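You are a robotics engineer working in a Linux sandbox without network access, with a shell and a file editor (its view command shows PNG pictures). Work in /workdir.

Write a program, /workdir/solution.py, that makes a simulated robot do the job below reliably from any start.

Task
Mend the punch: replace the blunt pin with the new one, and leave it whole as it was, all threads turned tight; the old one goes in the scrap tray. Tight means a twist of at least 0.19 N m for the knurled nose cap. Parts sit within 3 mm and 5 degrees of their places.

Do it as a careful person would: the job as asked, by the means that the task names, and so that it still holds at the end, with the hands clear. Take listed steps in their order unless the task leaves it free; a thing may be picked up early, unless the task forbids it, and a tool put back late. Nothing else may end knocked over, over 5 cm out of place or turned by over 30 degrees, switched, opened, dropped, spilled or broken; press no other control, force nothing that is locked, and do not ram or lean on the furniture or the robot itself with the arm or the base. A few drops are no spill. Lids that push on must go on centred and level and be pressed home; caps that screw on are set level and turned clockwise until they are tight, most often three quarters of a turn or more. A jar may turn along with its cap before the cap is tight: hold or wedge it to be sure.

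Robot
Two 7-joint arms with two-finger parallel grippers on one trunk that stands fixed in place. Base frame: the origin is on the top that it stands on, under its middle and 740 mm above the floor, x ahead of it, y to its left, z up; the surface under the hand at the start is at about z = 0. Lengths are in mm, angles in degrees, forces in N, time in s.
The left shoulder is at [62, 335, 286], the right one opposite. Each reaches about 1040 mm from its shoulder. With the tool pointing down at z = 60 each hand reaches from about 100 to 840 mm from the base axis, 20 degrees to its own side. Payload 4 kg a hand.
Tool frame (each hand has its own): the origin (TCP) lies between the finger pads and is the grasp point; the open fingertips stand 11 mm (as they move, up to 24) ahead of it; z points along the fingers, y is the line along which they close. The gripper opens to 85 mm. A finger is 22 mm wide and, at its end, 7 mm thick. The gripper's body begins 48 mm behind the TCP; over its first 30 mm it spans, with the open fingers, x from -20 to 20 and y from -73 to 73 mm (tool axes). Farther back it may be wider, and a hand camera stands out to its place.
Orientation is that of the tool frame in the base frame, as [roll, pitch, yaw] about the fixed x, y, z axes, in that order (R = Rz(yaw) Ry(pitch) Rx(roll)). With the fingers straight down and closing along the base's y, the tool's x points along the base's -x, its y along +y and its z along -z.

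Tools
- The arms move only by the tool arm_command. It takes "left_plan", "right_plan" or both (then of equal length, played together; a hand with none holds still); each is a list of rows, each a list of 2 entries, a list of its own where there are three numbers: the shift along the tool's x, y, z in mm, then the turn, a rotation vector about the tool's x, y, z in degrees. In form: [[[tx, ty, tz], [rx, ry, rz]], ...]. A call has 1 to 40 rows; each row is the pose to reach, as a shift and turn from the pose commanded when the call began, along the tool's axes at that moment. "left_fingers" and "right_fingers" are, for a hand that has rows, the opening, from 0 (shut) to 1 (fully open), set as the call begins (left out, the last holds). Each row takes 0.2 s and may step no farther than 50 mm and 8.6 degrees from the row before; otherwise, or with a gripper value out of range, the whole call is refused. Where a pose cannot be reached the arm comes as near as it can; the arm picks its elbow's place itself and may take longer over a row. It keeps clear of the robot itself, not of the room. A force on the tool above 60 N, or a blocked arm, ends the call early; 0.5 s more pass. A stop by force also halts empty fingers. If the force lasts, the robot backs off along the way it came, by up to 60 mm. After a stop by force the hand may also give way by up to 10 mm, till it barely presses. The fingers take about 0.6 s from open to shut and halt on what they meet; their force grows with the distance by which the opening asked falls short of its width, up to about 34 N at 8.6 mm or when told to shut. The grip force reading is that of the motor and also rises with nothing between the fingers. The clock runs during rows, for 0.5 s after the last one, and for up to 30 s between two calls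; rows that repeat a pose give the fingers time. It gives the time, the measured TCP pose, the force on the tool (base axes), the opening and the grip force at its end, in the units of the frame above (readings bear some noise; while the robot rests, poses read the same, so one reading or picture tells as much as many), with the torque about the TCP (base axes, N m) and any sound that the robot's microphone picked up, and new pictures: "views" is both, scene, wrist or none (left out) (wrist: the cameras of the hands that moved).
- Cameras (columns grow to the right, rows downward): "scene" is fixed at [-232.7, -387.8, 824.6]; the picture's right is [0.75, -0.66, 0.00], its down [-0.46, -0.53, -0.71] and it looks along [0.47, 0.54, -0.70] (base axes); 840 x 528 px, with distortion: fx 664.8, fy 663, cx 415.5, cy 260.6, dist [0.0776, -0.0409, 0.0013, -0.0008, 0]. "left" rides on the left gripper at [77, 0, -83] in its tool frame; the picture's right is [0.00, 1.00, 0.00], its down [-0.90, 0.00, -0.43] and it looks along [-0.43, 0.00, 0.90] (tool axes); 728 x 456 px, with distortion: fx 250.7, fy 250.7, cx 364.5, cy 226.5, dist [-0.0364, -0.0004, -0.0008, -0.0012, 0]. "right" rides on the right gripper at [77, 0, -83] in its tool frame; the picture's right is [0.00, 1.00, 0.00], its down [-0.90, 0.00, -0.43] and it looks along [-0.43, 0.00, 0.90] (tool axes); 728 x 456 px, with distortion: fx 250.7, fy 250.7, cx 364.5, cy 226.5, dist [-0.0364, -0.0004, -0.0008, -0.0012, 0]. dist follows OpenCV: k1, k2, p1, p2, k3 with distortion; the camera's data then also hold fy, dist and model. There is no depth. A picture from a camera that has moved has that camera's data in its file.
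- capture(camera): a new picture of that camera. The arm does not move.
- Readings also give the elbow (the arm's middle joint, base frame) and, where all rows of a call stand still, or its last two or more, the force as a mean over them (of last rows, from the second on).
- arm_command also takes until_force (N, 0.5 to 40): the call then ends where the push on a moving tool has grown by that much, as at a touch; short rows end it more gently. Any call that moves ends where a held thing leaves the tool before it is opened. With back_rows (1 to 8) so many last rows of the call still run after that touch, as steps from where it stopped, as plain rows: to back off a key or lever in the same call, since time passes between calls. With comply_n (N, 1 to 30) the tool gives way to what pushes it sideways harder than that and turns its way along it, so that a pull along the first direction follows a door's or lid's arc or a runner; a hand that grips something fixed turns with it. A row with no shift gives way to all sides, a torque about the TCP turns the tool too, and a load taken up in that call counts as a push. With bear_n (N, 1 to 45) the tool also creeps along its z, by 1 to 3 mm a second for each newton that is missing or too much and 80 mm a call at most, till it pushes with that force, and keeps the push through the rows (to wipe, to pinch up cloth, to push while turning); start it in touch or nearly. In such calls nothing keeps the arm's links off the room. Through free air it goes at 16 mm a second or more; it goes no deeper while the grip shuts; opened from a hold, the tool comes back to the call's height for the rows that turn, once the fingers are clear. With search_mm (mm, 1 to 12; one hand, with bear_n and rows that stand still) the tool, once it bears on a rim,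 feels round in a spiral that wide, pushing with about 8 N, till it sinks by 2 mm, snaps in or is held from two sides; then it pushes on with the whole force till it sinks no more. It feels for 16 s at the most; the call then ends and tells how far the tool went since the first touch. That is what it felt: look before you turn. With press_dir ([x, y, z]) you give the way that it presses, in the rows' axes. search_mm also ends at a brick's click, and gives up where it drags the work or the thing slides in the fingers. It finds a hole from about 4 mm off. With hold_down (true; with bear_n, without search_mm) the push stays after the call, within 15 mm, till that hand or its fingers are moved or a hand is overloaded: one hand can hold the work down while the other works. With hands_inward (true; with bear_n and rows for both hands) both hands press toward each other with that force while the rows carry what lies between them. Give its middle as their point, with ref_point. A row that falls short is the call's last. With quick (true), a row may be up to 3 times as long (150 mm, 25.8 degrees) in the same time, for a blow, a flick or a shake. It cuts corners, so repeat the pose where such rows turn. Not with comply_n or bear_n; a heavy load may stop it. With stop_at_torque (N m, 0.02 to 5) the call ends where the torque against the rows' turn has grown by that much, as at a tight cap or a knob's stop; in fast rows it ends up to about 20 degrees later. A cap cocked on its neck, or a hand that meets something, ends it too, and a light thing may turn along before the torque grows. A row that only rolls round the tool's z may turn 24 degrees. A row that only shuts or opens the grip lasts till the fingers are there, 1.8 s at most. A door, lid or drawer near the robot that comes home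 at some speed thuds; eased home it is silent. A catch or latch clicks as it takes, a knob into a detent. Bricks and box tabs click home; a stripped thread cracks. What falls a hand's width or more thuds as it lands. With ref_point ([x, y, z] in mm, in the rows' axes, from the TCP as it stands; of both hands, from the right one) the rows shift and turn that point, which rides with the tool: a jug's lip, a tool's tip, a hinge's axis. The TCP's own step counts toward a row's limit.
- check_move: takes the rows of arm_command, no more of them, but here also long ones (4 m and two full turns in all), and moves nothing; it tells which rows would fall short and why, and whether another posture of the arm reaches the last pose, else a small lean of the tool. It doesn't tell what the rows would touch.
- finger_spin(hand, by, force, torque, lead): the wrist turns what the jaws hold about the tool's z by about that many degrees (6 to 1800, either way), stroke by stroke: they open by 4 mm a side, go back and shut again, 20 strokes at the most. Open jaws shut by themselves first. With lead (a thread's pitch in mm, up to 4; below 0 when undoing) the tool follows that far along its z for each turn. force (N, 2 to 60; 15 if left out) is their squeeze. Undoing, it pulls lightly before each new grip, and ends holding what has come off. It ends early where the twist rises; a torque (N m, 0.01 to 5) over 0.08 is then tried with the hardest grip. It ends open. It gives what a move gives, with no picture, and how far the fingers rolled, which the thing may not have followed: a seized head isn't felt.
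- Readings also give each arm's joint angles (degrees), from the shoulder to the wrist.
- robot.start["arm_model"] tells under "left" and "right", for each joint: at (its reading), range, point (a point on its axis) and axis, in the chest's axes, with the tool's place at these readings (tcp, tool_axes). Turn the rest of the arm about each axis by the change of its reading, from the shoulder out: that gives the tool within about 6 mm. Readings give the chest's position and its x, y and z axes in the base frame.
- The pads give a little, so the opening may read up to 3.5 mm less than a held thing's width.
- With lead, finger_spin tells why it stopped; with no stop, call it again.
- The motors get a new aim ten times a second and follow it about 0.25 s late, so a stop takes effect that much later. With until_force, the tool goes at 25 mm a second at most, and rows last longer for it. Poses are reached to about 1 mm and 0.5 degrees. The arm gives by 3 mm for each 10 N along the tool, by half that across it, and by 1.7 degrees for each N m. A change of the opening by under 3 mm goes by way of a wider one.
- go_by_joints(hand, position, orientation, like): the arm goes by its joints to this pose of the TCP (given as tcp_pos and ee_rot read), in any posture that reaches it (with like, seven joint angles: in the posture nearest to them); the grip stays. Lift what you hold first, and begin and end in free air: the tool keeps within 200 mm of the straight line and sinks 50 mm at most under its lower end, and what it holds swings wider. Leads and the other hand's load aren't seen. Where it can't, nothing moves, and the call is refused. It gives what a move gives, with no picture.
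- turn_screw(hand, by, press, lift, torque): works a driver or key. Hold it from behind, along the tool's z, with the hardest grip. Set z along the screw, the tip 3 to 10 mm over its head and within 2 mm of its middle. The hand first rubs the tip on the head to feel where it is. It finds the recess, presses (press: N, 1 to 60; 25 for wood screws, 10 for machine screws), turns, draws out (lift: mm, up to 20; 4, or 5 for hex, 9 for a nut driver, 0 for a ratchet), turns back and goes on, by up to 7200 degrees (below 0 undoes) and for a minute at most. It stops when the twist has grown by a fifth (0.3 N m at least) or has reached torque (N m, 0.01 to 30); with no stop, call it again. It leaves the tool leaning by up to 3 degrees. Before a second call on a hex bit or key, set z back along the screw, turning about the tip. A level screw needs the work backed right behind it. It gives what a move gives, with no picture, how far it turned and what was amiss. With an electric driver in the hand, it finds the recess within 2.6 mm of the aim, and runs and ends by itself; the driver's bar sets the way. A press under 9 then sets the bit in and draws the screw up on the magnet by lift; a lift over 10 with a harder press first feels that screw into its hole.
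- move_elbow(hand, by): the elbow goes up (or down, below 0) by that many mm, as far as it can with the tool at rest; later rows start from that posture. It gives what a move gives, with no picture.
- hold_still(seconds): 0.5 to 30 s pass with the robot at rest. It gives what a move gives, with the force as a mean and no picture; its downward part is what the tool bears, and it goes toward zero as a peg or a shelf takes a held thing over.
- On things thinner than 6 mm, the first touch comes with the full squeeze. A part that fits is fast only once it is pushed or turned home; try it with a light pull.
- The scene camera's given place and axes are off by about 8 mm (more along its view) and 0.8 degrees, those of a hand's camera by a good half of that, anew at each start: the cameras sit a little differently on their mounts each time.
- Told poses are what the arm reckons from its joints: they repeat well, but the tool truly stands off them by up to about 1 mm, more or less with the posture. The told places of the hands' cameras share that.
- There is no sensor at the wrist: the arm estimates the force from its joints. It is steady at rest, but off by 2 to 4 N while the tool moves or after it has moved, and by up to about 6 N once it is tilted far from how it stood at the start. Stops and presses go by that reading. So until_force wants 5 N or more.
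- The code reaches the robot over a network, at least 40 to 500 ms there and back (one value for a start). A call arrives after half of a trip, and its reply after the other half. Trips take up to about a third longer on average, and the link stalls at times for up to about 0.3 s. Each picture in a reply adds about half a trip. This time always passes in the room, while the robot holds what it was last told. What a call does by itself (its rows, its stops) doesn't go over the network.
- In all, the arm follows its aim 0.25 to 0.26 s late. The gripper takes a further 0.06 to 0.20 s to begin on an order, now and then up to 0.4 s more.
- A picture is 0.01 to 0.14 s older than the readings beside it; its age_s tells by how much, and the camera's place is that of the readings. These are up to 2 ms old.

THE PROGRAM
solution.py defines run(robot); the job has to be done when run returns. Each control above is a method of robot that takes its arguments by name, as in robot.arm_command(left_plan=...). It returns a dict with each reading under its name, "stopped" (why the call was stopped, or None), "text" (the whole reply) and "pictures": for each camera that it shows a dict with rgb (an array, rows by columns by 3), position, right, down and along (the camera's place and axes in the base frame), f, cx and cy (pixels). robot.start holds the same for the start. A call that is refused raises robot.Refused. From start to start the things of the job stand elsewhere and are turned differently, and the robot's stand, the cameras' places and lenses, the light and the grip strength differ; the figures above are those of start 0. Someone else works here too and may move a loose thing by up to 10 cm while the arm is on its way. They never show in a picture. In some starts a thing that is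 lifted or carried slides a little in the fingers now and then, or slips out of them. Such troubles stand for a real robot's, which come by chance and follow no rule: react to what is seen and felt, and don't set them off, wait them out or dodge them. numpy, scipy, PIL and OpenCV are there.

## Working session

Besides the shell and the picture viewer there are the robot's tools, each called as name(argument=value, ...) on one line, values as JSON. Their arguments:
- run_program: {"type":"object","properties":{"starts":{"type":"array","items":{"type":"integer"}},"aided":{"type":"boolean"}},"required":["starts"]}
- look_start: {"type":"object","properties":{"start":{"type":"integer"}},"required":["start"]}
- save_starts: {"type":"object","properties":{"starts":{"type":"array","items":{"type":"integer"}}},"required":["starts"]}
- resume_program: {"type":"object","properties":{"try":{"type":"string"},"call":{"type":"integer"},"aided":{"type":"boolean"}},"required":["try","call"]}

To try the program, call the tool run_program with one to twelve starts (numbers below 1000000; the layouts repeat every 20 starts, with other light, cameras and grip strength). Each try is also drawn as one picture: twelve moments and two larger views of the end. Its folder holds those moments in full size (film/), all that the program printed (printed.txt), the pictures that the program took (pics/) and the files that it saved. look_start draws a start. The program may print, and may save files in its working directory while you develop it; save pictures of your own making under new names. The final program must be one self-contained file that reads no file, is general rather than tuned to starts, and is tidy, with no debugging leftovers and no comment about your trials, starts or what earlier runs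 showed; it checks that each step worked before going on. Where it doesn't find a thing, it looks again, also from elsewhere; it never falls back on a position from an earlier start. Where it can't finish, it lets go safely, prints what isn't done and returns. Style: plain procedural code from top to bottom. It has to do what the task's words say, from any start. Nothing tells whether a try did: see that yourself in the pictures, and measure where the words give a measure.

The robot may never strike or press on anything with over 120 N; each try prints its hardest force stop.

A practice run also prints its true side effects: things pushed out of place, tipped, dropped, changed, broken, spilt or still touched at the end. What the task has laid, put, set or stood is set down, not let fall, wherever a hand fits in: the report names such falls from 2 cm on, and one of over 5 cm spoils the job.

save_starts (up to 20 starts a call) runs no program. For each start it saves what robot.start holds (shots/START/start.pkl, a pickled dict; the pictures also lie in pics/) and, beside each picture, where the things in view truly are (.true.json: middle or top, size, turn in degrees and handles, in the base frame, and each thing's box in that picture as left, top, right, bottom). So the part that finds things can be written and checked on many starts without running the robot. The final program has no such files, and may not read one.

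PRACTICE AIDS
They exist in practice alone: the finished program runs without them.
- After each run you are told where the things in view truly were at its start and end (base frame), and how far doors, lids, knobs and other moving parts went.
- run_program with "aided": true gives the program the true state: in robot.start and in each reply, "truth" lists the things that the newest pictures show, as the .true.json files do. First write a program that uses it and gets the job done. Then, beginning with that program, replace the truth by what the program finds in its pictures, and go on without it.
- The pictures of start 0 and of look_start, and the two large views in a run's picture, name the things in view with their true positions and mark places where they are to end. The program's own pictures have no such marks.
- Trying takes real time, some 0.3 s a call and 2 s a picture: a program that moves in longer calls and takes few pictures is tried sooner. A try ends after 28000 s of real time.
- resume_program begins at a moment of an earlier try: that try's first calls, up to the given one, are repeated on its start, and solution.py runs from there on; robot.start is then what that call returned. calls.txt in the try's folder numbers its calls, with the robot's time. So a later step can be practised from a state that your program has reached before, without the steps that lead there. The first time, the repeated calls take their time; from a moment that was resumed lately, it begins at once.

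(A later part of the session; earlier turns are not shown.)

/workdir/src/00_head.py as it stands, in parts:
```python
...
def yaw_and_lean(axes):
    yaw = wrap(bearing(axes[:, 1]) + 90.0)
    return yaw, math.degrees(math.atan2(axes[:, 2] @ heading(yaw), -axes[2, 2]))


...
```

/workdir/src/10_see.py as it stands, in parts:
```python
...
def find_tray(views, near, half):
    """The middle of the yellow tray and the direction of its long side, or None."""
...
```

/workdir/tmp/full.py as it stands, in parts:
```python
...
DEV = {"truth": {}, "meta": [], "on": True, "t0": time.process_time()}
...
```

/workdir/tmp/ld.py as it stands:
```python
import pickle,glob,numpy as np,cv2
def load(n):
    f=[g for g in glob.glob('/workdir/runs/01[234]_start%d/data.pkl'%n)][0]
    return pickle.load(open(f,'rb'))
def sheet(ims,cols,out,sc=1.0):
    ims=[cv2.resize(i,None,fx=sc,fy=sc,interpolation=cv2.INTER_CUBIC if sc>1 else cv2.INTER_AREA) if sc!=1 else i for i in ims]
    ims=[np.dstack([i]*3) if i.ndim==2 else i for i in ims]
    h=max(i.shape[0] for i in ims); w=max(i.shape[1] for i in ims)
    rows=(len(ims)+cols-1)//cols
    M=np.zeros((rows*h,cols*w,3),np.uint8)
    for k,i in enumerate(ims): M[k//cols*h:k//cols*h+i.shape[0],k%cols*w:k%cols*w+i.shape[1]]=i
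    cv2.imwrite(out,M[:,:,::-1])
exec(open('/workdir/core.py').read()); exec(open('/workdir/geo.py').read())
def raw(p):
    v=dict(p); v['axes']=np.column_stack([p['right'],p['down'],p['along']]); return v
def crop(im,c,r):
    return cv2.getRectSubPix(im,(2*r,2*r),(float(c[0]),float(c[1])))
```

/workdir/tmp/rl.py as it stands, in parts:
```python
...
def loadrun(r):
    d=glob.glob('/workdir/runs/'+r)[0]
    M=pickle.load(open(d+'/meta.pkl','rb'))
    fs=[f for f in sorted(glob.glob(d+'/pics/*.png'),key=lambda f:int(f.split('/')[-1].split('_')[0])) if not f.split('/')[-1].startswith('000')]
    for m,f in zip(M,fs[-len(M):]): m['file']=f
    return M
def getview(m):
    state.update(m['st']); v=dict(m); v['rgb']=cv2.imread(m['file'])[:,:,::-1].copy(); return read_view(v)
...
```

```bash
cd /workdir && cat src/60_job.py src/dev.py build.py tmp/ed.py tmp/rl.py
```

```text
# ---------------------------------------------------------------- handling the parts

YAWS = np.arange(-180.0, 180.0, 15.0)


def grasp_position(name, yaw, lean):
    """Where the TCP must be for the pads to close on a part as it rests, clear of the ground."""
    part, (foot, axis), axes = PARTS[name], state["poses"][name], tool_axes(yaw, lean)
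    point = foot + min(part["grip"], part["grip"] if axis[2] > 0.5 else 46.0) * axis
    headroom = (point[2] - floor_height(point) - 2.0 - 11.0 * abs(axes[2, 0])) / -axes[2, 2]
    return point - (fingertip(part["width"]) - min(part["bite"], headroom)) * axes[:, 2]


def grasp_options(name):
    """Ways to take a part: from above or leaning if it stands, across it if it lies."""
    part, (foot, axis) = PARTS[name], state["poses"][name]
    if on_punch(name):
        ways = [(0.0, yaw, 0.0) for yaw in YAWS]
    elif axis[2] > 0.5:
        ways = [(1.5 * abs(lean), yaw, lean) for yaw in YAWS for lean in (0.0, -15.0, 15.0, -25.0, 25.0, -35.0, 35.0)]
    else:
        ends = (0.0, 180.0) if name in ("spring", "bush", "old pin") else (0.0,)
        ways = [(abs(lean + 25.0), bearing(axis) + end, lean) for end in ends for lean in (-30.0, -25.0, -15.0)]
    options = []
    for hand in [state["main"]] if on_punch(name) else HANDS:
        price = strain(hand, at(state["punch"][0], 120.0), tool_axes(0.0, 0.0)) + 100.0 * (name == "old pin" and hand != state["main"])
        for cost, yaw, lean in ways:
            axes, position = tool_axes(yaw, lean), grasp_position(name, yaw, lean)
            top = max(state["poses"][other][0][2] + PARTS[other]["length"] for other in state["poses"] if on_punch(other)) if on_punch(name) else foot[2] + part["length"] * max(axis[2], 0.3)
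            way = -axes[:, 2] * (top + 48.0 - position[2]) / -axes[2, 2]
            options.append((price + cost + turning_cost(hand, yaw), hand, position, yaw, lean, way))
    return options


def grip(name):
    """Shut the fingers on a part and note how it sits in them; False if they met something else."""
    position, axes = measured(state["hand"])
    set_fingers(0.0)
    if abs(finger_gap() - PARTS[name]["width"]) > 3.5:
        return False
    foot, axis = state["poses"].pop(name)
    foot, axis = axes.T @ (foot - position) * [1.0, 0.0, 1.0], axes.T @ axis * [1.0, 0.0, 1.0]
    axis /= np.linalg.norm(axis)
    if name in ("spring", "bush") and axis[0] < -0.8:
        foot, axis = foot + PARTS[name]["length"] * axis, -axis
    state["held"] = name, foot, axis
    return True


def held_pose():
    """The held part's foot and axis in the base frame."""
    position, axes = measured(state["hand"])
    return position + axes @ state["held"][1], axes @ state["held"][2]


def lift_clear():
    """Draw the held part straight up, off the punch if it is on it."""
    tops = [state["poses"][name][0][2] + PARTS[name]["length"] for name in state["poses"] if on_punch(name)]
    foot = held_pose()[0]
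    if apart(foot, state["punch"][0]) < 8.0:
        if not move(aim()[0] + (max(tops + [76.0]) + 16.0 - foot[2]) * UP, step=4.0, until_force=25):
            raise Stuck("the %s doesn't come off the punch" % state["held"][0])
    else:
        move(aim()[0] + 8.0 * UP, step=4.0)
        move(aim()[0] - 50.0 * state["aim"][state["hand"]][1][:, 2], step=15.0)


def back_off():
    """Draw the open fingers back from what is between them."""
    move(aim()[0] - 45.0 * state["aim"][state["hand"]][1][:, 2], step=15.0)


def pick(name):
    """Take a part from the punch or the table; a loose one is looked at again on the way in."""
    part = PARTS[name]
    for _ in range(6):
        loose = not on_punch(name)
        if not approach(ranked(grasp_options(name), part["opening"], name)):
            raise Stuck("the %s can't be reached" % name)
        _, yaw, lean = aim()
        set_fingers(part["opening"])
        if loose and not confirm_part(name, [look()], 12.0):
            search(name, state["poses"][name][0])
            continue
        if loose and state["poses"][name][1][2] < 0.5:
            yaw += wrap(2.0 * (bearing(state["poses"][name][1]) - yaw)) / 2.0
        position = grasp_position(name, yaw, lean)
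        way = tool_axes(yaw, lean)[:, 2]
        glide(position + way * ((aim()[0] - position) @ way), yaw, lean)
        arrived = feel_to(position)
        if loose and arrived:
            arrived = confirm_part(name, [look()], 4.0) and np.linalg.norm(grasp_position(name, yaw, lean) - position) < 3.5
        if arrived and grip(name):
            return lift_clear()
        set_fingers(part["opening"])
        back_off()
        search(name, state["poses"][name][0])
    raise Stuck("the %s can't be gripped" % name)


def let_go():
    """Open the fingers, note where the part was left, and draw back."""
    name = state["held"][0]
    state["poses"][name], state["held"] = held_pose(), None
    set_fingers(PARTS[name]["opening"])
    back_off()


def upright_lean():
    """The lean at which the held part stands upright."""
    axis = state["held"][2]
    return math.degrees(math.atan2(axis[0], -axis[2]))


def tcp_for(foot, yaw, lean):
    """Where the TCP must be for the held part's foot to be at a point."""
    return foot - tool_axes(yaw, lean) @ state["held"][1]


def set_aside():
    """Stand the held part on a bare spot of the table near the punch."""
    hand, name, lean = state["hand"], state["held"][0], upright_lean()
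    punch, others = state["punch"][0], [pose[0] for other, pose in state["poses"].items() if not on_punch(other)]
    spots = grid(punch, 300.0, 20.0, 0.0).reshape(-1, 3)
    bare = ndimage.minimum_filter(ndimage.uniform_filter(state["bare"], 3), 13)[map_cells(spots)[:2]] > 0.5
    rooms = np.minimum(solid_clearance(spots + 5.0 * UP), room_clearance(spots + 5.0 * UP))
    options = []
    for spot, room in zip(spots[bare & (rooms > 45.0)], rooms[bare & (rooms > 45.0)]):
        crowding = sum(max(0.0, 90.0 - apart(spot, other)) for other in others) + max(0.0, 170.0 - apart(spot, state["tray"][0]))
        crowding += max(0.0, 70.0 - room) + max(0.0, 170.0 - spot[0])
        options += [(0.15 * apart(spot, punch) + 0.5 * crowding + turning_cost(hand, yaw), hand, tcp_for(spot, yaw, lean), yaw, lean, 50.0 * UP) for yaw in YAWS[::3]]
    chosen = approach(ranked(options, PARTS[name]["opening"]))
    if not chosen:
        raise Stuck("there is no room to set the %s down" % name)
    look()  # dev
    feel_to(chosen[0] + 12.0 * UP)
    move(chosen[0] - 8.0 * UP, step=2.0, until_force=6)
    if held_pose()[0][2] > 12.0:
        raise Stuck("something is under the %s" % name)
    let_go()
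    state["poses"][name] = resting(name, state["poses"][name][0], None)


def scrap():
    """Lay the held pin in the tray, as flat as the tray's rim lets the hand come."""
    hand, (name, foot, axis) = state["hand"], state["held"]
    for _ in range(4):
        (middle, turn), options = state["tray"], []
        for lean in (0.0, -15.0, -25.0, 15.0, 30.0, 45.0, 60.0):
            for swing in np.arange(-180.0, 180.0, 15.0):
                axes = tool_axes(turn + swing, lean)
                centre = axes @ (foot + axis * PARTS[name]["length"] / 2.0)
                if abs((axes @ axis)[2]) < 0.54:
                    position = at(middle - centre, 4.0 - (held_points() @ axes.T)[:, 2].min())
                    options.append((20.0 * abs(math.sin(math.radians(swing))), hand, position, turn + swing, lean, 25.0 * UP - 60.0 * axes[:, 2]))
        chosen = approach(ranked(options, PARTS[name]["opening"], load=True))
        if not chosen:
            raise Stuck("the scrap tray can't be reached")
        start = aim()[0]
        if check_tray() and feel_to(chosen[0] + 10.0 * UP) and check_tray():
            move(chosen[0] - 5.0 * UP, step=2.0, until_force=6)
            let_go()
            state["poses"][name] = resting(name, middle, turn)
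            return
        glide(start)
        locate_tray()
    raise Stuck("the scrap tray doesn't stay in place")


def fit():
    """Set the held part on the punch, feeling for its seat."""
    hand, name, lean = state["hand"], state["held"][0], upright_lean()
    seat = seated(name)[0]
    top = max([76.0] + [state["poses"][other][0][2] + PARTS[other]["length"] for other in state["poses"] if on_punch(other)])
    options = [(turning_cost(hand, yaw), hand, tcp_for(seat + 4.0 * UP, yaw, lean), yaw, lean, (top + 16.0 - seat[2]) * UP) for yaw in YAWS]
    stack = {other: state["poses"].pop(other) for other in list(state["poses"]) if on_punch(other)}
    best = ranked(options, PARTS[name]["opening"])
    state["poses"].update(stack)
    chosen = approach(best)
    if not chosen:
        raise Stuck("the punch can't be reached with the %s" % name)
    look()  # dev
    yaw = chosen[1]
    glide(tcp_for(at(seat, top + 8.0), yaw, lean))
    move(tcp_for(seat - 6.0 * UP, yaw, lean), step=3.0, until_force=7)
    if held_pose()[0][2] > seat[2] + 9.0:
        down = state["aim"][hand][1].T @ -UP
        play([state["aim"][hand]] * 3, bear_n=6, search_mm=5, press_dir=down.tolist())
    note('fit', name, held_pose()[0] - seat)  # dev
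    if held_pose()[0][2] > seat[2] + 9.0:
        raise Stuck("the %s doesn't go on" % name)
    let_go()
    state["poses"][name] = seated(name)
    height_on_punch(name, [look()])  # dev


# ---------------------------------------------------------------- the cap's thread

def reach_cap(side):
    """Bring the main hand's open fingers round the cap, rolled to one end of a stroke."""
    hand = state["main"]
    outward = bearing(state["punch"][0] - SHOULDER[hand])
    position = grasp_position("cap", 0.0, 0.0)
    use_hand(hand)
    options = [(abs(shift), hand, position, outward + shift + side * STROKE / 2.0, 0.0, (185.0 - position[2]) * UP) for shift in (0.0, 30.0, -30.0)]
    if not approach(ranked(options, PARTS["cap"]["opening"], "cap")):
        raise Stuck("the cap can't be reached")
    set_fingers(PARTS["cap"]["opening"])
    glide(at(position, 165.0))
    if not feel_to(position):
        raise Stuck("something is in the way of the cap")


def regrip_cap(yaw, rise):
    """Let go of the cap, roll back to a yaw, and follow its rise along the thread."""
    set_fingers(PARTS["cap"]["opening"])
    roll(wrap(yaw - aim()[1]))
    state["poses"]["cap"] = at(state["punch"][0], np.clip(state["poses"]["cap"][0][2] + rise, PARTS["cap"]["seat"] - THREAD_LENGTH, PARTS["cap"]["seat"])), UP
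    glide(grasp_position("cap", yaw, 0.0), yaw, 0.0)


def unscrew_cap():
    """Turn the cap off stroke by stroke, until a light pull lifts it."""
    reach_cap(-1.0)
    yaw = aim()[1]
    for stroke in range(22):
        set_fingers(0.0)
        if abs(finger_gap() - PARTS["cap"]["width"]) > 3.5:
            raise Stuck("the fingers don't meet the cap")
        roll(STROKE, 12.0 if stroke == 0 else 22.0)
        if stroke >= 6:
            before = measured(state["hand"])[0][2]
            move(aim()[0] + 4.0 * UP)
            if measured(state["hand"])[0][2] - before > 2.4:
                state["poses"]["cap"] = seated("cap")[0] + 3.0 * UP, UP
                if grip("cap"):
                    return lift_clear()
            move(aim()[0] - 4.0 * UP)
        regrip_cap(yaw, THREAD_PITCH * STROKE / 360.0)
    raise Stuck("the cap doesn't come loose")


def twist():
    """The torque with which the cap resists being turned clockwise, as read."""
    return state["reply"][state["hand"] + "_wrist_torque"][2]


def screw_cap_on():
    """Run the cap down until it seats, then tighten it in small steps."""
    reach_cap(1.0)
    yaw, turned = aim()[1], 0.0
    while turned < 2600.0:
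        set_fingers(0.0)
        if abs(finger_gap() - PARTS["cap"]["width"]) > 3.5:
            raise Stuck("the fingers don't meet the cap")
        move(aim()[0] - 1.2 * UP)
        free = roll(-STROKE, 22.0 if turned < 1000.0 else 6.0, stop_at_torque=0.25)
        step = abs(wrap(yaw - aim()[1]))
        turned += step
        note('turned', turned, twist())  # dev
        if not free:
            break
        regrip_cap(yaw, -THREAD_PITCH * step / 360.0)
    for _ in range(4):
        regrip_cap(yaw, 0.0)
        set_fingers(0.0)
        rest = twist()
        for _ in range(8):
            roll(-2.5)
            if twist() - rest > TIGHT_TWIST + 0.1:
                break
        loaded = twist()
        set_fingers(PARTS["cap"]["opening"])
        note('tight', rest, loaded, twist())  # dev
        if loaded - twist() > TIGHT_TWIST:
            back_off()
            height_on_punch("cap", [look()])  # dev
            return
    raise Stuck("the cap doesn't come tight")


# ---------------------------------------------------------------- the job

def prepare():
    """Find everything, choose the hand that does the work, and stow the other."""
    views = survey()
    punch, tray = state["punch"][0], state["tray"][0]
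    state["main"] = min(HANDS, key=lambda hand: strain(hand, at(punch, 105.0), tool_axes(0.0, 0.0)) + min(
        strain(hand, at(tray, 45.0), tool_axes(state["tray"][1] + end, 60.0)) for end in (0.0, 180.0)))
    state["hand"] = next(hand for hand in HANDS if hand != state["main"])
    stow()
    state["hand"] = state["main"]
    state["poses"] = {name: seated(name) for name in ("old pin", "cap")}
    map_room(views)
    use_hand(state["main"])
    views = [read_view(picture) for picture in state["pictures"]]
    own = [view for view in views if view["hand"] == state["main"]]
    state["tray"] = find_tray(own, tray, 60.0) or state["tray"]
    state["poses"] = {name: seated(name) for name in ("old pin", "spring", "bush")}
    state["poses"]["cap"] = seated("cap")[0] - THREAD_LENGTH * UP, UP
    pin = find_part("new pin", own, punch, 420.0)
    if pin:
        state["poses"]["new pin"] = pin
    else:
        search("new pin", punch)
    map_room(views)


def recover():
    """Find the part that has left the fingers."""
    name, near = state["held"][0], held_pose()[0]
    state["held"] = None
    note('DROPPED', name, near)  # dev
    search(name, at(near, 0.0))


def transfer(name, put):
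    """Take a part and put it somewhere; after a drop, find it and go on."""
    for _ in range(4):
        try:
            if name == "cap" and state["poses"]["cap"][0][2] < PARTS["cap"]["seat"] - 2.0 and on_punch("cap"):
                unscrew_cap()
            else:
                pick(name)
            return put()
        except Dropped:
            recover()
            if put is set_aside and not on_punch(name):
                return
    raise Stuck("the %s keeps slipping from the fingers" % name)


def give_up():
    """Set down what is held and raise the hand."""
    try:
        if state["held"]:
            set_aside()
    except (Stuck, Dropped, state["robot"].Refused):
        pass
    if state["held"]:
        state["held"] = None
        feel_to(at(aim()[0], 25.0))
    set_fingers(60.0)
    move(at(aim()[0], max(aim()[0][2], 300.0)))


def run(robot):
    state.clear()
    state.update(robot=robot, reply=robot.start, hand="left", held=None, pictures=[], poses={}, hue={}, mount={})
    state.update({"aim": {hand: measured(hand) for hand in HANDS}, "punch by": {}})
    steps = [("find the punch, the tray and the new pin", prepare)]
    steps += [("take the %s off" % name, functools.partial(transfer, name, set_aside)) for name in ("cap", "bush", "spring")]
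    steps += [("scrap the old pin", functools.partial(transfer, "old pin", scrap))]
    steps += [("fit the %s" % name, functools.partial(transfer, name, fit)) for name in ("new pin", "spring", "bush", "cap")]
    steps += [("tighten the cap", screw_cap_on)]
    for number, (label, step) in enumerate(steps):
        note('=====', label)  # dev
        try:
            step()
        except (Stuck, robot.Refused) as trouble:
            note('STUCK', trouble)  # dev
            print("Stopped: %s. Not done: %s." % (trouble, "; ".join(label for label, _ in steps[number:])))
            return give_up()
    glide(at(aim()[0], 260.0))
    print("The punch is mended and the old pin is in the scrap tray.")


# ---------------------------------------------------------------- dev only
import pickle, time
TRUE = {"cap": "knurled nose cap", "bush": "bronze guide bush", "spring": "green die spring", "old pin": "blunt pin", "new pin": "new pin", "tray": "scrap tray"}
DEV = {"truth": {}, "meta": [], "on": True, "t0": time.process_time()}

def short(x):
    if isinstance(x, np.ndarray): return '[' + ' '.join(short(v) for v in x) + ']'
    if isinstance(x, (float, np.floating)): return ('%.2f' if abs(x) < 3 else '%.1f') % x
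    if isinstance(x, (list, tuple)): return '(' + ' '.join(short(v) for v in x) + ')'
    return str(x)

def note(*a):
    line = ' '.join(short(x) for x in a)
    if DEV["on"]:
        with open('log.txt', 'a') as f: print('%.0f/%.0f' % (state["reply"]["clock"], time.process_time() - DEV["t0"]), line, file=f)
    elif DEV.get("echo"): print(line)

def truth_of(name):
    t = DEV["truth"].get(TRUE[name])
    return 'TRUE %s tilt %s yaw %s' % (t["centre"], t.get("tilt"), t.get("yaw")) if t else ''

def note_move(hand, poses, options):
    r = state["reply"]; p, a = measured(hand)
    extra = [l for l in r['text'].split('\n') if not l.startswith(('left_', 'right_', 'chest', 'clock', 'left joints', 'right joints'))]
    note('  mv', hand[0], poses[-1][0], np.round(yaw_and_lean(a)).astype(int), 'e', p - poses[-1][0], 'F', np.array(r[hand + '_contact_force']), 'Tz', r[hand + '_wrist_torque'][2], 'g', r[hand + '_finger_gap'],
         'j', np.round(r[hand + '_joint angles']).astype(int), {k: v for k, v in options.items() if k != 'press_dir'} or '', extra or '')

def note_picture(hand, reply):
    DEV["truth"] = {t["name"]: t for t in reply.get("truth", []) if "centre" in t}
    v = new_view(hand, reply["pictures"][hand], finger_gap()); v.pop("rgb")
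    v.update(truth=DEV["truth"], clock=state["reply"]["clock"], st={k: pickle.loads(pickle.dumps(state.get(k))) for k in ("held", "poses", "hue", "mount", "punch", "tray")})
    DEV["meta"].append(v)
    pickle.dump(DEV["meta"], open('meta.pkl', 'wb'))
    note('  pic', len(DEV["meta"]) - 1, *( [state["held"][0], 'believed', held_pose()[0] + held_pose()[1] * PARTS[state["held"][0]]["length"] / 2, truth_of(state["held"][0])] if state["held"] else []))
import glob,sys
src=''.join(open(f).read() for f in sorted(glob.glob('/workdir/src/[0-9]*.py')))
if 'final' in sys.argv:
    src=''.join(l for l in src.splitlines(True) if not l.rstrip().endswith('# dev'))
else:
    src+=open('/workdir/src/dev.py').read()
open('/workdir/solution.py','w').write(src)
compile(src,'solution.py','exec'); print(len(src.splitlines()),'lines')
import re
def sub(f,a,b,n=1):
    f='/workdir/src/'+f; s=open(f).read(); assert s.count(a)>=1,('missing',a[:60]); assert n==0 or s.count(a)==n,('count',s.count(a),a[:60]); open(f,'w').write(s.replace(a,b))
def func(f,name,new):
    f='/workdir/src/'+f; s=open(f).read()
    m=re.search(r'^(@[^\n]*\n)?def %s\(.*?(?=^\S|\Z)'%name,s,re.S|re.M) 
    i=s.index('def %s('%name); j=s.index('\n',i)
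    k=re.search(r'^\S',s[j:],re.M); e=j+k.start() if k else len(s)
    open(f,'w').write(s[:i]+(new.strip('\n')+'\n\n\n' if new.strip() else '')+s[e:])
import pickle,glob,sys,numpy as np,cv2
sys.path.insert(0,'/workdir/tmp')
from ld import sheet,crop
exec(open('/workdir/solution.py').read())
DEV['on']=False
def loadrun(r):
    d=glob.glob('/workdir/runs/'+r)[0]
    M=pickle.load(open(d+'/meta.pkl','rb'))
    fs=[f for f in sorted(glob.glob(d+'/pics/*.png'),key=lambda f:int(f.split('/')[-1].split('_')[0])) if not f.split('/')[-1].startswith('000')]
    for m,f in zip(M,fs[-len(M):]): m['file']=f
    return M
def getview(m):
    state.update(m['st']); v=dict(m); v['rgb']=cv2.imread(m['file'])[:,:,::-1].copy(); return read_view(v)
def draw(v,name,foot,axis,sc=1,im=None,col=(0,255,0)):
    if im is None: im=cv2.resize(v['rgb'],None,fx=sc,fy=sc,interpolation=cv2.INTER_CUBIC)
    for p in project(v,outline(name,foot,axis,v['position'])[0]):
        cv2.circle(im,(int(round((p[0]+.5)*sc-.5)),int(round((p[1]+.5)*sc-.5))),0 if sc<3 else 1,col,-1)
    return im
def tpose(m,name):
    t=m['truth'].get(TRUE[name]); return t
```

```bash
cd /workdir && sed -i "s/    for m,f in zip(M,fs\[-len(M):\]): m\['file'\]=f/    for m,f in zip(M,fs[-len(M):]):\n        m['file']=f; m['st']['hue']=M[-1]['st']['hue']; m['st']['mount']=M[-1]['st']['mount']/" tmp/rl.py && cat > tmp/t1.py <<'EOF'
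exec(open('/workdir/tmp/rl.py').read())
DEV['echo']=True
for r in ('016_start20','016_start23'):
    M=loadrun(r); print(r,len(M), M[-1]['st']['tray'], M[0]['truth'].get('scrap tray'))
    for i in range(len(M)-8,len(M)):
        m=M[i]; v=getview(m)
        print(i, np.round(yaw_and_lean(m['tool'][1])), np.round(m['tool'][0]), end=' ')
        find_tray([v], M[-1]['st']['tray'][0], 45.0)
EOF
python tmp/t1.py
```

```text
016_start20 31 (array([ 228., -158.,    0.]), np.float64(90.0)) {'name': 'scrap tray', 'centre': [228.0, -160.0, 14.0], 'size': [130.0, 100.0, 28.0], 'yaw': -90.0, 'tilt': 0, 'foot_top_z': [0.0, 28.0]}
23 [28. -0.] [ 193. -177.  178.] tray (0.89 [228.0 -158.0 0.00] 90.0)
24 [-62.   0.] [ 210. -122.  178.] tray (0.88 [228.0 -158.0 0.00] 90.0)
25 [-105.   60.] [ 234. -133.  104.] tray (0.59 [228.0 -161.0 0.00] 90.0)
26 [28.  0.] [ 192. -177.  178.] tray (0.88 [228.0 -158.0 0.00] 90.0)
27 [-61.   0.] [ 210. -122.  178.] tray (0.86 [228.0 -158.0 0.00] 90.0)
28 [-105.   60.] [ 235. -133.  104.] tray (0.58 [225.0 -161.0 0.00] 93.0)
29 [28. -0.] [ 193. -177.  178.] tray (0.89 [228.0 -158.0 0.00] 90.0)
30 [-61.   0.] [ 209. -122.  177.] tray (0.87 [228.0 -158.0 0.00] 90.0)
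016_start23 32 (array([ 279., -308.,    0.]), np.float64(87.0)) {'name': 'scrap tray', 'centre': [278.0, -310.0, 14.0], 'size': [130.0, 100.0, 28.0], 'yaw': -90.0, 'tilt': 0, 'foot_top_z': [0.0, 28.0]}
24 [-152.    0.] [ 314. -289.  177.] tray (0.83 [276.0 -311.0 0.00] 90.0)
25 [-102.   60.] [ 284. -282.  104.] tray (0.55 [276.0 -311.0 0.00] 90.0)
26 [-62.  -0.] [ 260. -273.  178.] tray (0.83 [276.0 -311.0 0.00] 90.0)
27 [-152.   -0.] [ 315. -290.  178.] tray (0.84 [276.0 -311.0 0.00] 90.0)
28 [-108.   60.] [ 288. -284.  104.] tray (0.56 [276.0 -311.0 0.00] 90.0)
29 [-62.  -0.] [ 260. -273.  179.] tray (0.82 [276.0 -311.0 0.00] 90.0)
30 [-152.   -0.] [ 314. -288.  177.] tray (0.84 [276.0 -311.0 0.00] 90.0)
31 [180.  -0.] [ 372. -150.  120.] tray (0.92 [264.0 -293.0 0.00] 177.0)
```

run_program(starts=[20,23], aided=true)

```text
start 20: the program ran to its end; ended at 302 s after 190 calls; force stops 0; side effects: none; picture: runs/018_start20/film.png
truly, at the start (base frame, mm): new pin middle [112.0, 82.0, 40.0], turned -89.0 degrees; knurled nose cap middle [203.0, 80.0, 94.0], turned -90.0 degrees; blunt pin middle [203.0, 80.0, 97.0], turned -90.0 degrees; scrap tray top [228.0, -160.0, 4.0], turned -90.0 degrees; marking punch leaflet middle [528.0, 160.0, 133.0], turned -96.0 degrees; scrap tray middle [228.0, -160.0, 14.0], turned -90.0 degrees
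truly, at the end (base frame, mm): new pin middle [112.0, 82.0, 40.0], turned -89.0 degrees; green die spring middle [344.0, -20.0, 11.0], turned -90.0 degrees; bronze guide bush middle [324.0, 181.0, 8.0], turned -135.0 degrees; knurled nose cap middle [325.0, 81.0, 29.0], turned 46.0 degrees; blunt pin middle [363.0, 261.0, 40.0], turned -144.0 degrees; scrap tray top [228.0, -160.0, 4.0], turned -90.0 degrees; marking punch leaflet middle [528.0, 160.0, 133.0], turned -96.0 degrees
Stopped: the arm didn't get where it was sent. Not done: scrap the old pin; fit the new pin; fit the spring; fit the bush; fit the cap; tighten the cap.

start 23: the program ran to its end; ended at 585 s after 331 calls; force stops 0; side effects: none; picture: runs/018_start23/film.png
truly, at the start (base frame, mm): new pin middle [265.0, -2.0, 40.0], turned 69.0 degrees; knurled nose cap middle [253.0, -70.0, 94.0], turned -90.0 degrees; blunt pin middle [253.0, -70.0, 97.0], turned -90.0 degrees; scrap tray top [278.0, -310.0, 4.0], turned -90.0 degrees; marking punch leaflet middle [558.0, -35.0, 133.0], turned -97.0 degrees; scrap tray middle [278.0, -310.0, 14.0], turned -90.0 degrees
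truly, at the end (base frame, mm): new pin middle [253.0, -70.0, 97.0], turned 70.0 degrees; knurled nose cap middle [253.0, -70.0, 94.0], turned 89.0 degrees; blunt pin middle [286.0, -288.0, 13.0], turned -178.0 degrees; scrap tray top [278.0, -310.0, 4.0], turned -90.0 degrees; marking punch leaflet middle [558.0, -35.0, 133.0], turned -97.0 degrees; scrap tray middle [278.0, -310.0, 14.0], turned -90.0 degrees
The punch is mended and the old pin is in the scrap tray.
```

```bash
cd /workdir && grep -n -A40 '===== scrap' runs/018_start20/log.txt | cut -c1-260 | head -50; echo; grep -v '  mv\|  pic' runs/018_start23/log.txt | cut -c1-200 | tail -60
```

```text
158:251/15 ===== scrap the old pin
159-251/15 approach left 6.0 [203.3 81.0 127.0] -45.0 0.00
160-253/15   mv l [203.3 81.0 184.0] [-45 0] e [-0.88 0.42 -0.50] F [0.90 1.00 -2.60] Tz -0.01 g 42.4 j [43 8 -18 125 4 48 -19]  
161-255/15   mv l [202.8 81.2 183.8] [-45 0] e [-0.34 0.21 -0.25] F [-0.10 0.70 -2.30] Tz 0.09 g 34.0 j [43 8 -18 124 4 48 -19] {'left_fingers': 0.4} 
162-255/15   mv l [203.3 81.0 183.8] [-45 0] e [-0.08 -0.28 -0.25] F [0.80 1.70 -1.90] Tz 0.12 g 34.0 j [43 8 -18 124 4 48 -19]  
163-259/15   mv l [203.3 81.0 127.0] [-45 0] e [0.12 -0.28 0.34] F [0.60 0.50 0.10] Tz 0.20 g 34.0 j [46 16 -17 130 8 35 -24] {'until_force': 7.0} 
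164-260/15   mv l [203.3 81.0 127.0] [-45 0] e [0.12 -0.28 0.14] F [0.20 0.10 0.20] Tz 0.15 g 11.9 j [46 16 -17 130 8 35 -24] {'left_fingers': 0.0} 
165-263/15   mv l [203.3 81.0 162.2] [-45 0] e [-0.08 -0.18 -0.16] F [-1.30 1.40 -2.70] Tz -0.21 g 11.9 j [44 11 -18 127 5 43 -21] {'until_force': 25} 
166-263/15 approach left 20.5 [236.5 -129.1 44.8] 258.0 60.0
167-266/15   mv l [247.3 -78.3 160.0] [-102 25] e [0.19 -0.12 0.20] F [0.70 0.00 -2.90] Tz 0.03 g 11.9 j [19 28 -45 118 5 23 41]  
168-267/15   mv l [247.3 -78.3 160.0] [-102 60] e [-0.21 -0.22 0.30] F [0.50 0.10 -4.4] Tz -0.25 g 11.9 j [-12 62 -67 136 15 -13 62]  
169-271/15   elbow 135.4 (314.9 273.1 616.0) (13.9 38.7 -22.9 136.8 71.9 -44.5 -2.00)
170-272/15   mv l [247.3 -78.3 99.8] [-102 60] e [0.29 -0.22 -0.59] F [1.10 -0.10 -0.70] Tz -0.29 g 11.9 j [17 51 -19 137 65 -49 13]  
171-272/15   pic 19 old pin believed [242.2 -104.5 83.6] TRUE [242.0, -104.0, 83.0] tilt 60 yaw -172.0
172-272/15 tray (0.77 [225.0 -140.0 0.00] 93.0)
173-273/15   mv l [247.5 -78.4 99.5] [-102 60] e [0.25 0.09 0.20] F [1.10 0.50 -1.50] Tz -0.24 g 11.9 j [17 50 -19 137 65 -48 13]  
174-273/15 approach left 59.4 [196.0 -174.4 178.0] 29.0 0.00
175-274/15   mv l [247.6 -78.3 130.0] [-102 60] e [-0.28 0.74 -0.20] F [0.30 0.70 -5.1] Tz -0.28 g 11.9 j [16 44 -21 137 68 -46 6]  
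176-276/15   mv l [247.6 -78.3 130.0] [-102 25] e [-0.18 -0.46 0.20] F [0.90 -0.20 -3.2] Tz 0.05 g 11.9 j [52 24 -1 121 133 -25 -89]  
177-279/15   mv l [221.8 -126.4 154.0] [-37 13] e [-0.00 0.48 -0.20] F [0.00 0.70 -3.2] Tz -0.11 g 11.9 j [118 42 70 105 135 -52 -176]  
178-279/15   elbow 67.6 (-69.0 72.0 591.9) (118.5 42.4 69.5 105.3 134.9 -52.2 -175.4)
179-280/15   mv l [196.0 -174.4 178.0] [-37 13] e [25.7 48.5 -24.2] F [-0.30 1.00 -3.0] Tz -0.05 g 11.9 j [118 42 70 105 135 -52 -175]  (left hand out of reach, approached as far as the arm can: row 1 (row 1: the arm would meet the robot's body; short by 7.0 m
180-282/15   mv l [196.0 -174.4 178.0] [-37 13] e [25.7 48.6 -24.2] F [-0.10 0.60 -2.70] Tz -0.09 g 11.6 j [118 42 70 105 135 -52 -175] {'until_force': 15} (left hand out of reach, approached as far as the arm can: row 1 (row 1: the arm would meet the robot's 
181-284/15 STUCK the arm didn't get where it was sent
182-284/15 approach left 44.6 [363.3 260.7 70.3] -90.0 0.20
183-285/15   mv l [221.7 -125.8 160.0] [-37 13] e [0.30 0.10 0.30] F [0.50 2.50 -3.3] Tz -0.19 g 11.6 j [119 42 70 105 135 -53 -176]  
184-286/15   elbow 65.9 (-68.1 75.9 596.0) (118.6 41.7 70.1 105.0 135.3 -52.9 -175.5)
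185-288/15   mv l [363.3 260.7 160.0] [-90 0] e [-0.98 0.50 -0.70] F [0.30 0.80 -3.2] Tz -0.03 g 11.6 j [61 19 61 125 157 -48 -75]  
186-290/15   mv l [363.3 260.7 120.3] [-90 0] e [0.02 0.10 -0.70] F [-0.30 -0.30 -1.70] Tz 0.15 g 11.6 j [55 25 55 128 149 -42 -68]  
187-290/15   pic 20 old pin believed [363.2 261.0 88.8] TRUE [363.0, 261.0, 89.0] tilt 0 yaw -143.0
188-292/15   mv l [363.3 260.7 82.3] [-90 0] e [-0.88 -0.20 -0.50] F [0.30 1.20 -2.00] Tz 0.10 g 11.6 j [48 30 48 131 140 -36 -60] {'until_force': 7.0} 
189-295/15   mv l [363.3 260.7 62.3] [-90 0] e [-0.28 -0.30 7.9] F [0.80 0.70 -1.20] Tz 0.08 g 11.6 j [47 31 46 131 137 -34 -58] {'until_force': 6} (stopped in row 9 (left hand): the force on the tool changed by as much as was asked; the commanded pose now lie
190-297/15   mv l [363.0 260.4 70.2] [-90 0] e [0.10 0.00 0.00] F [0.80 -2.10 -1.00] Tz -0.02 g 33.5 j [47 31 46 131 138 -34 -58] {'left_fingers': 0.4} 
191-299/15   mv l [363.1 260.6 115.2] [-90 0] e [-0.18 -0.44 0.30] F [0.40 0.30 0.10] Tz -0.03 g 33.5 j [54 25 55 128 148 -41 -66]  
192-300/15   mv l [363.1 260.6 115.2] [-90 0] e [-0.18 -0.44 0.10] F [1.20 0.90 0.10] Tz -0.05 g 59.7 j [54 25 55 128 148 -41 -66] {'left_fingers': 0.7058823529411765} 
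193-302/15   mv l [363.1 260.6 300.0] [-90 0] e [0.22 -0.74 -0.50] F [0.20 0.90 0.80] Tz -0.10 g 59.7 j [101 4 95 108 175 -72 -94]  

76/2 approach left 59.4 [256.0 -71.0 178.0] -143.8 0.00
78/2 calibrate left 6 ([5.3 0.86 7.4 -0.28 0.23 -0.06] [252.0 -69.8 0.00] 90.1) TRUE [253.0, -70.0, 94.0] tilt 0 yaw -90.0
78/3 tray (0.73 [279.0 -290.0 0.00] 90.0)
78/5 find new pin 40 ((0.74 [264.1 -1.92 0.00] None) (0.33 [240.2 -257.4 0.00] None) (0.30 [317.4 -257.8 0.00] None))
78/5 ===== take the cap off
78/5 approach left 9.8 [252.0 -69.8 108.0] -144.9 0.00
200/6 approach left 25.9 [371.9 -30.0 43.1] 45.0 0.00
215/6 ===== take the bush off
215/6 approach left 11.4 [252.0 -69.8 128.3] 45.0 0.00
230/6 approach left 28.8 [192.1 70.2 25.7] 45.0 0.10
245/6 ===== take the spring off
245/6 approach left 12.8 [252.0 -69.8 107.8] 45.0 0.00
263/6 approach left 31.5 [352.2 -129.6 27.7] 45.0 0.10
278/7 ===== scrap the old pin
278/7 approach left 6.0 [252.0 -69.8 127.0] 45.0 0.00
293/7 approach left 13.1 [279.0 -264.5 44.2] -90.0 60.0
305/7   elbow 134.6 (281.9 171.9 607.0) (36.7 40.6 -20.2 124.5 39.5 -38.9 -0.20)
306/7 tray (0.77 [276.0 -290.0 0.00] 90.0)
311/7 tray (0.74 [276.0 -290.0 0.00] 93.0)
318/7 ===== fit the new pin
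318/7 approach left 6.0 [264.1 -1.92 56.0] -90.0 0.00
325/7 confirm new pin 0.67 [264.1 -1.92 0.00] None shift [0.00 0.00 0.00] TRUE [265.0, -2.0, 40.0] tilt 0 yaw 69.0
331/7 confirm new pin 0.76 [263.8 -2.92 0.00] None shift [-0.30 -1.00 0.00] TRUE [265.0, -2.0, 40.0] tilt 0 yaw 69.0
336/7 approach left 6.9 [252.0 -68.9 116.7] -90.0 -0.10
347/7 fit new pin [0.48 -0.82 0.40]
351/7 on punch new pin 0.84 1.50 TRUE [253.0, -70.0, 97.0] tilt 0 yaw 70.0
351/7 ===== fit the spring
351/7 approach left 6.9 [352.2 -129.7 27.8] -75.0 0.00
359/8 confirm spring 1.09 [351.6 -129.1 0.00] None shift [-0.60 0.60 0.00] TRUE [353.0, -129.0, 11.0] tilt 0 yaw -90.0
364/8 confirm spring 1.01 [351.3 -128.4 0.00] None shift [-0.30 0.70 0.00] TRUE [353.0, -129.0, 11.0] tilt 0 yaw -90.0
369/8 approach left 8.8 [252.1 -70.3 112.0] -75.0 0.00
382/8 fit spring [-0.13 0.31 0.30]
385/8 on punch spring 0.89 -2.50 TRUE [253.0, -71.0, 91.0] tilt 0 yaw -90.0
385/8 ===== fit the bush
385/8 approach left 6.0 [192.2 69.1 26.3] -75.0 0.00
393/8 confirm bush 0.98 [192.2 68.8 0.00] None shift [0.00 -0.30 0.00] TRUE [193.0, 70.0, 8.0] tilt 0 yaw -90.0
397/8 confirm bush 0.91 [191.9 68.5 0.00] None shift [-0.30 -0.30 0.00] TRUE [193.0, 70.0, 8.0] tilt 0 yaw -90.0
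403/8 approach left 6.0 [252.1 -70.0 132.4] -75.0 0.10
414/8 fit bush [0.20 -0.30 0.30]
418/8 on punch bush 0.73 -1.00 TRUE [253.0, -70.0, 110.0] tilt 0 yaw -90.0
418/8 ===== fit the cap
418/8 approach left 6.0 [372.5 -29.7 43.0] -75.0 0.00
424/8 confirm cap 1.29 [371.3 -30.9 0.00] None shift [-1.20 -1.20 0.00] TRUE [372.0, -30.0, 29.0] tilt 0 yaw 90.0
430/8 confirm cap 1.16 [371.3 -30.9 0.00] None shift [0.00 0.00 0.00] TRUE [372.0, -30.0, 29.0] tilt 0 yaw 90.0
435/8 approach left 6.0 [252.1 -69.9 117.9] -75.0 -0.00
448/9 fit cap [0.90 -0.67 0.60]
452/9 on punch cap 1.16 -0.50 TRUE [253.0, -70.0, 100.0] tilt 0 yaw 90.0
452/9 ===== tighten the cap
452/9 approach left 7.5 [252.0 -69.8 114.0] 15.1 0.00
471/9 turned 160.0 0.01
483/9 turned 320.0 0.17
493/9 turned 480.0 0.09
504/9 turned 640.0 0.07
515/9 turned 800.0 0.02
526/9 turned 960.0 0.01
538/9 turned 1120.0 0.04
554/9 turned 1280.0 0.08
570/9 turned 1435.4 -0.12
581/9 tight -0.06 0.55 0.05
582/9 on punch cap 1.01 -7.0 TRUE [253.0, -70.0, 94.0] tilt 0 yaw 89.0
```

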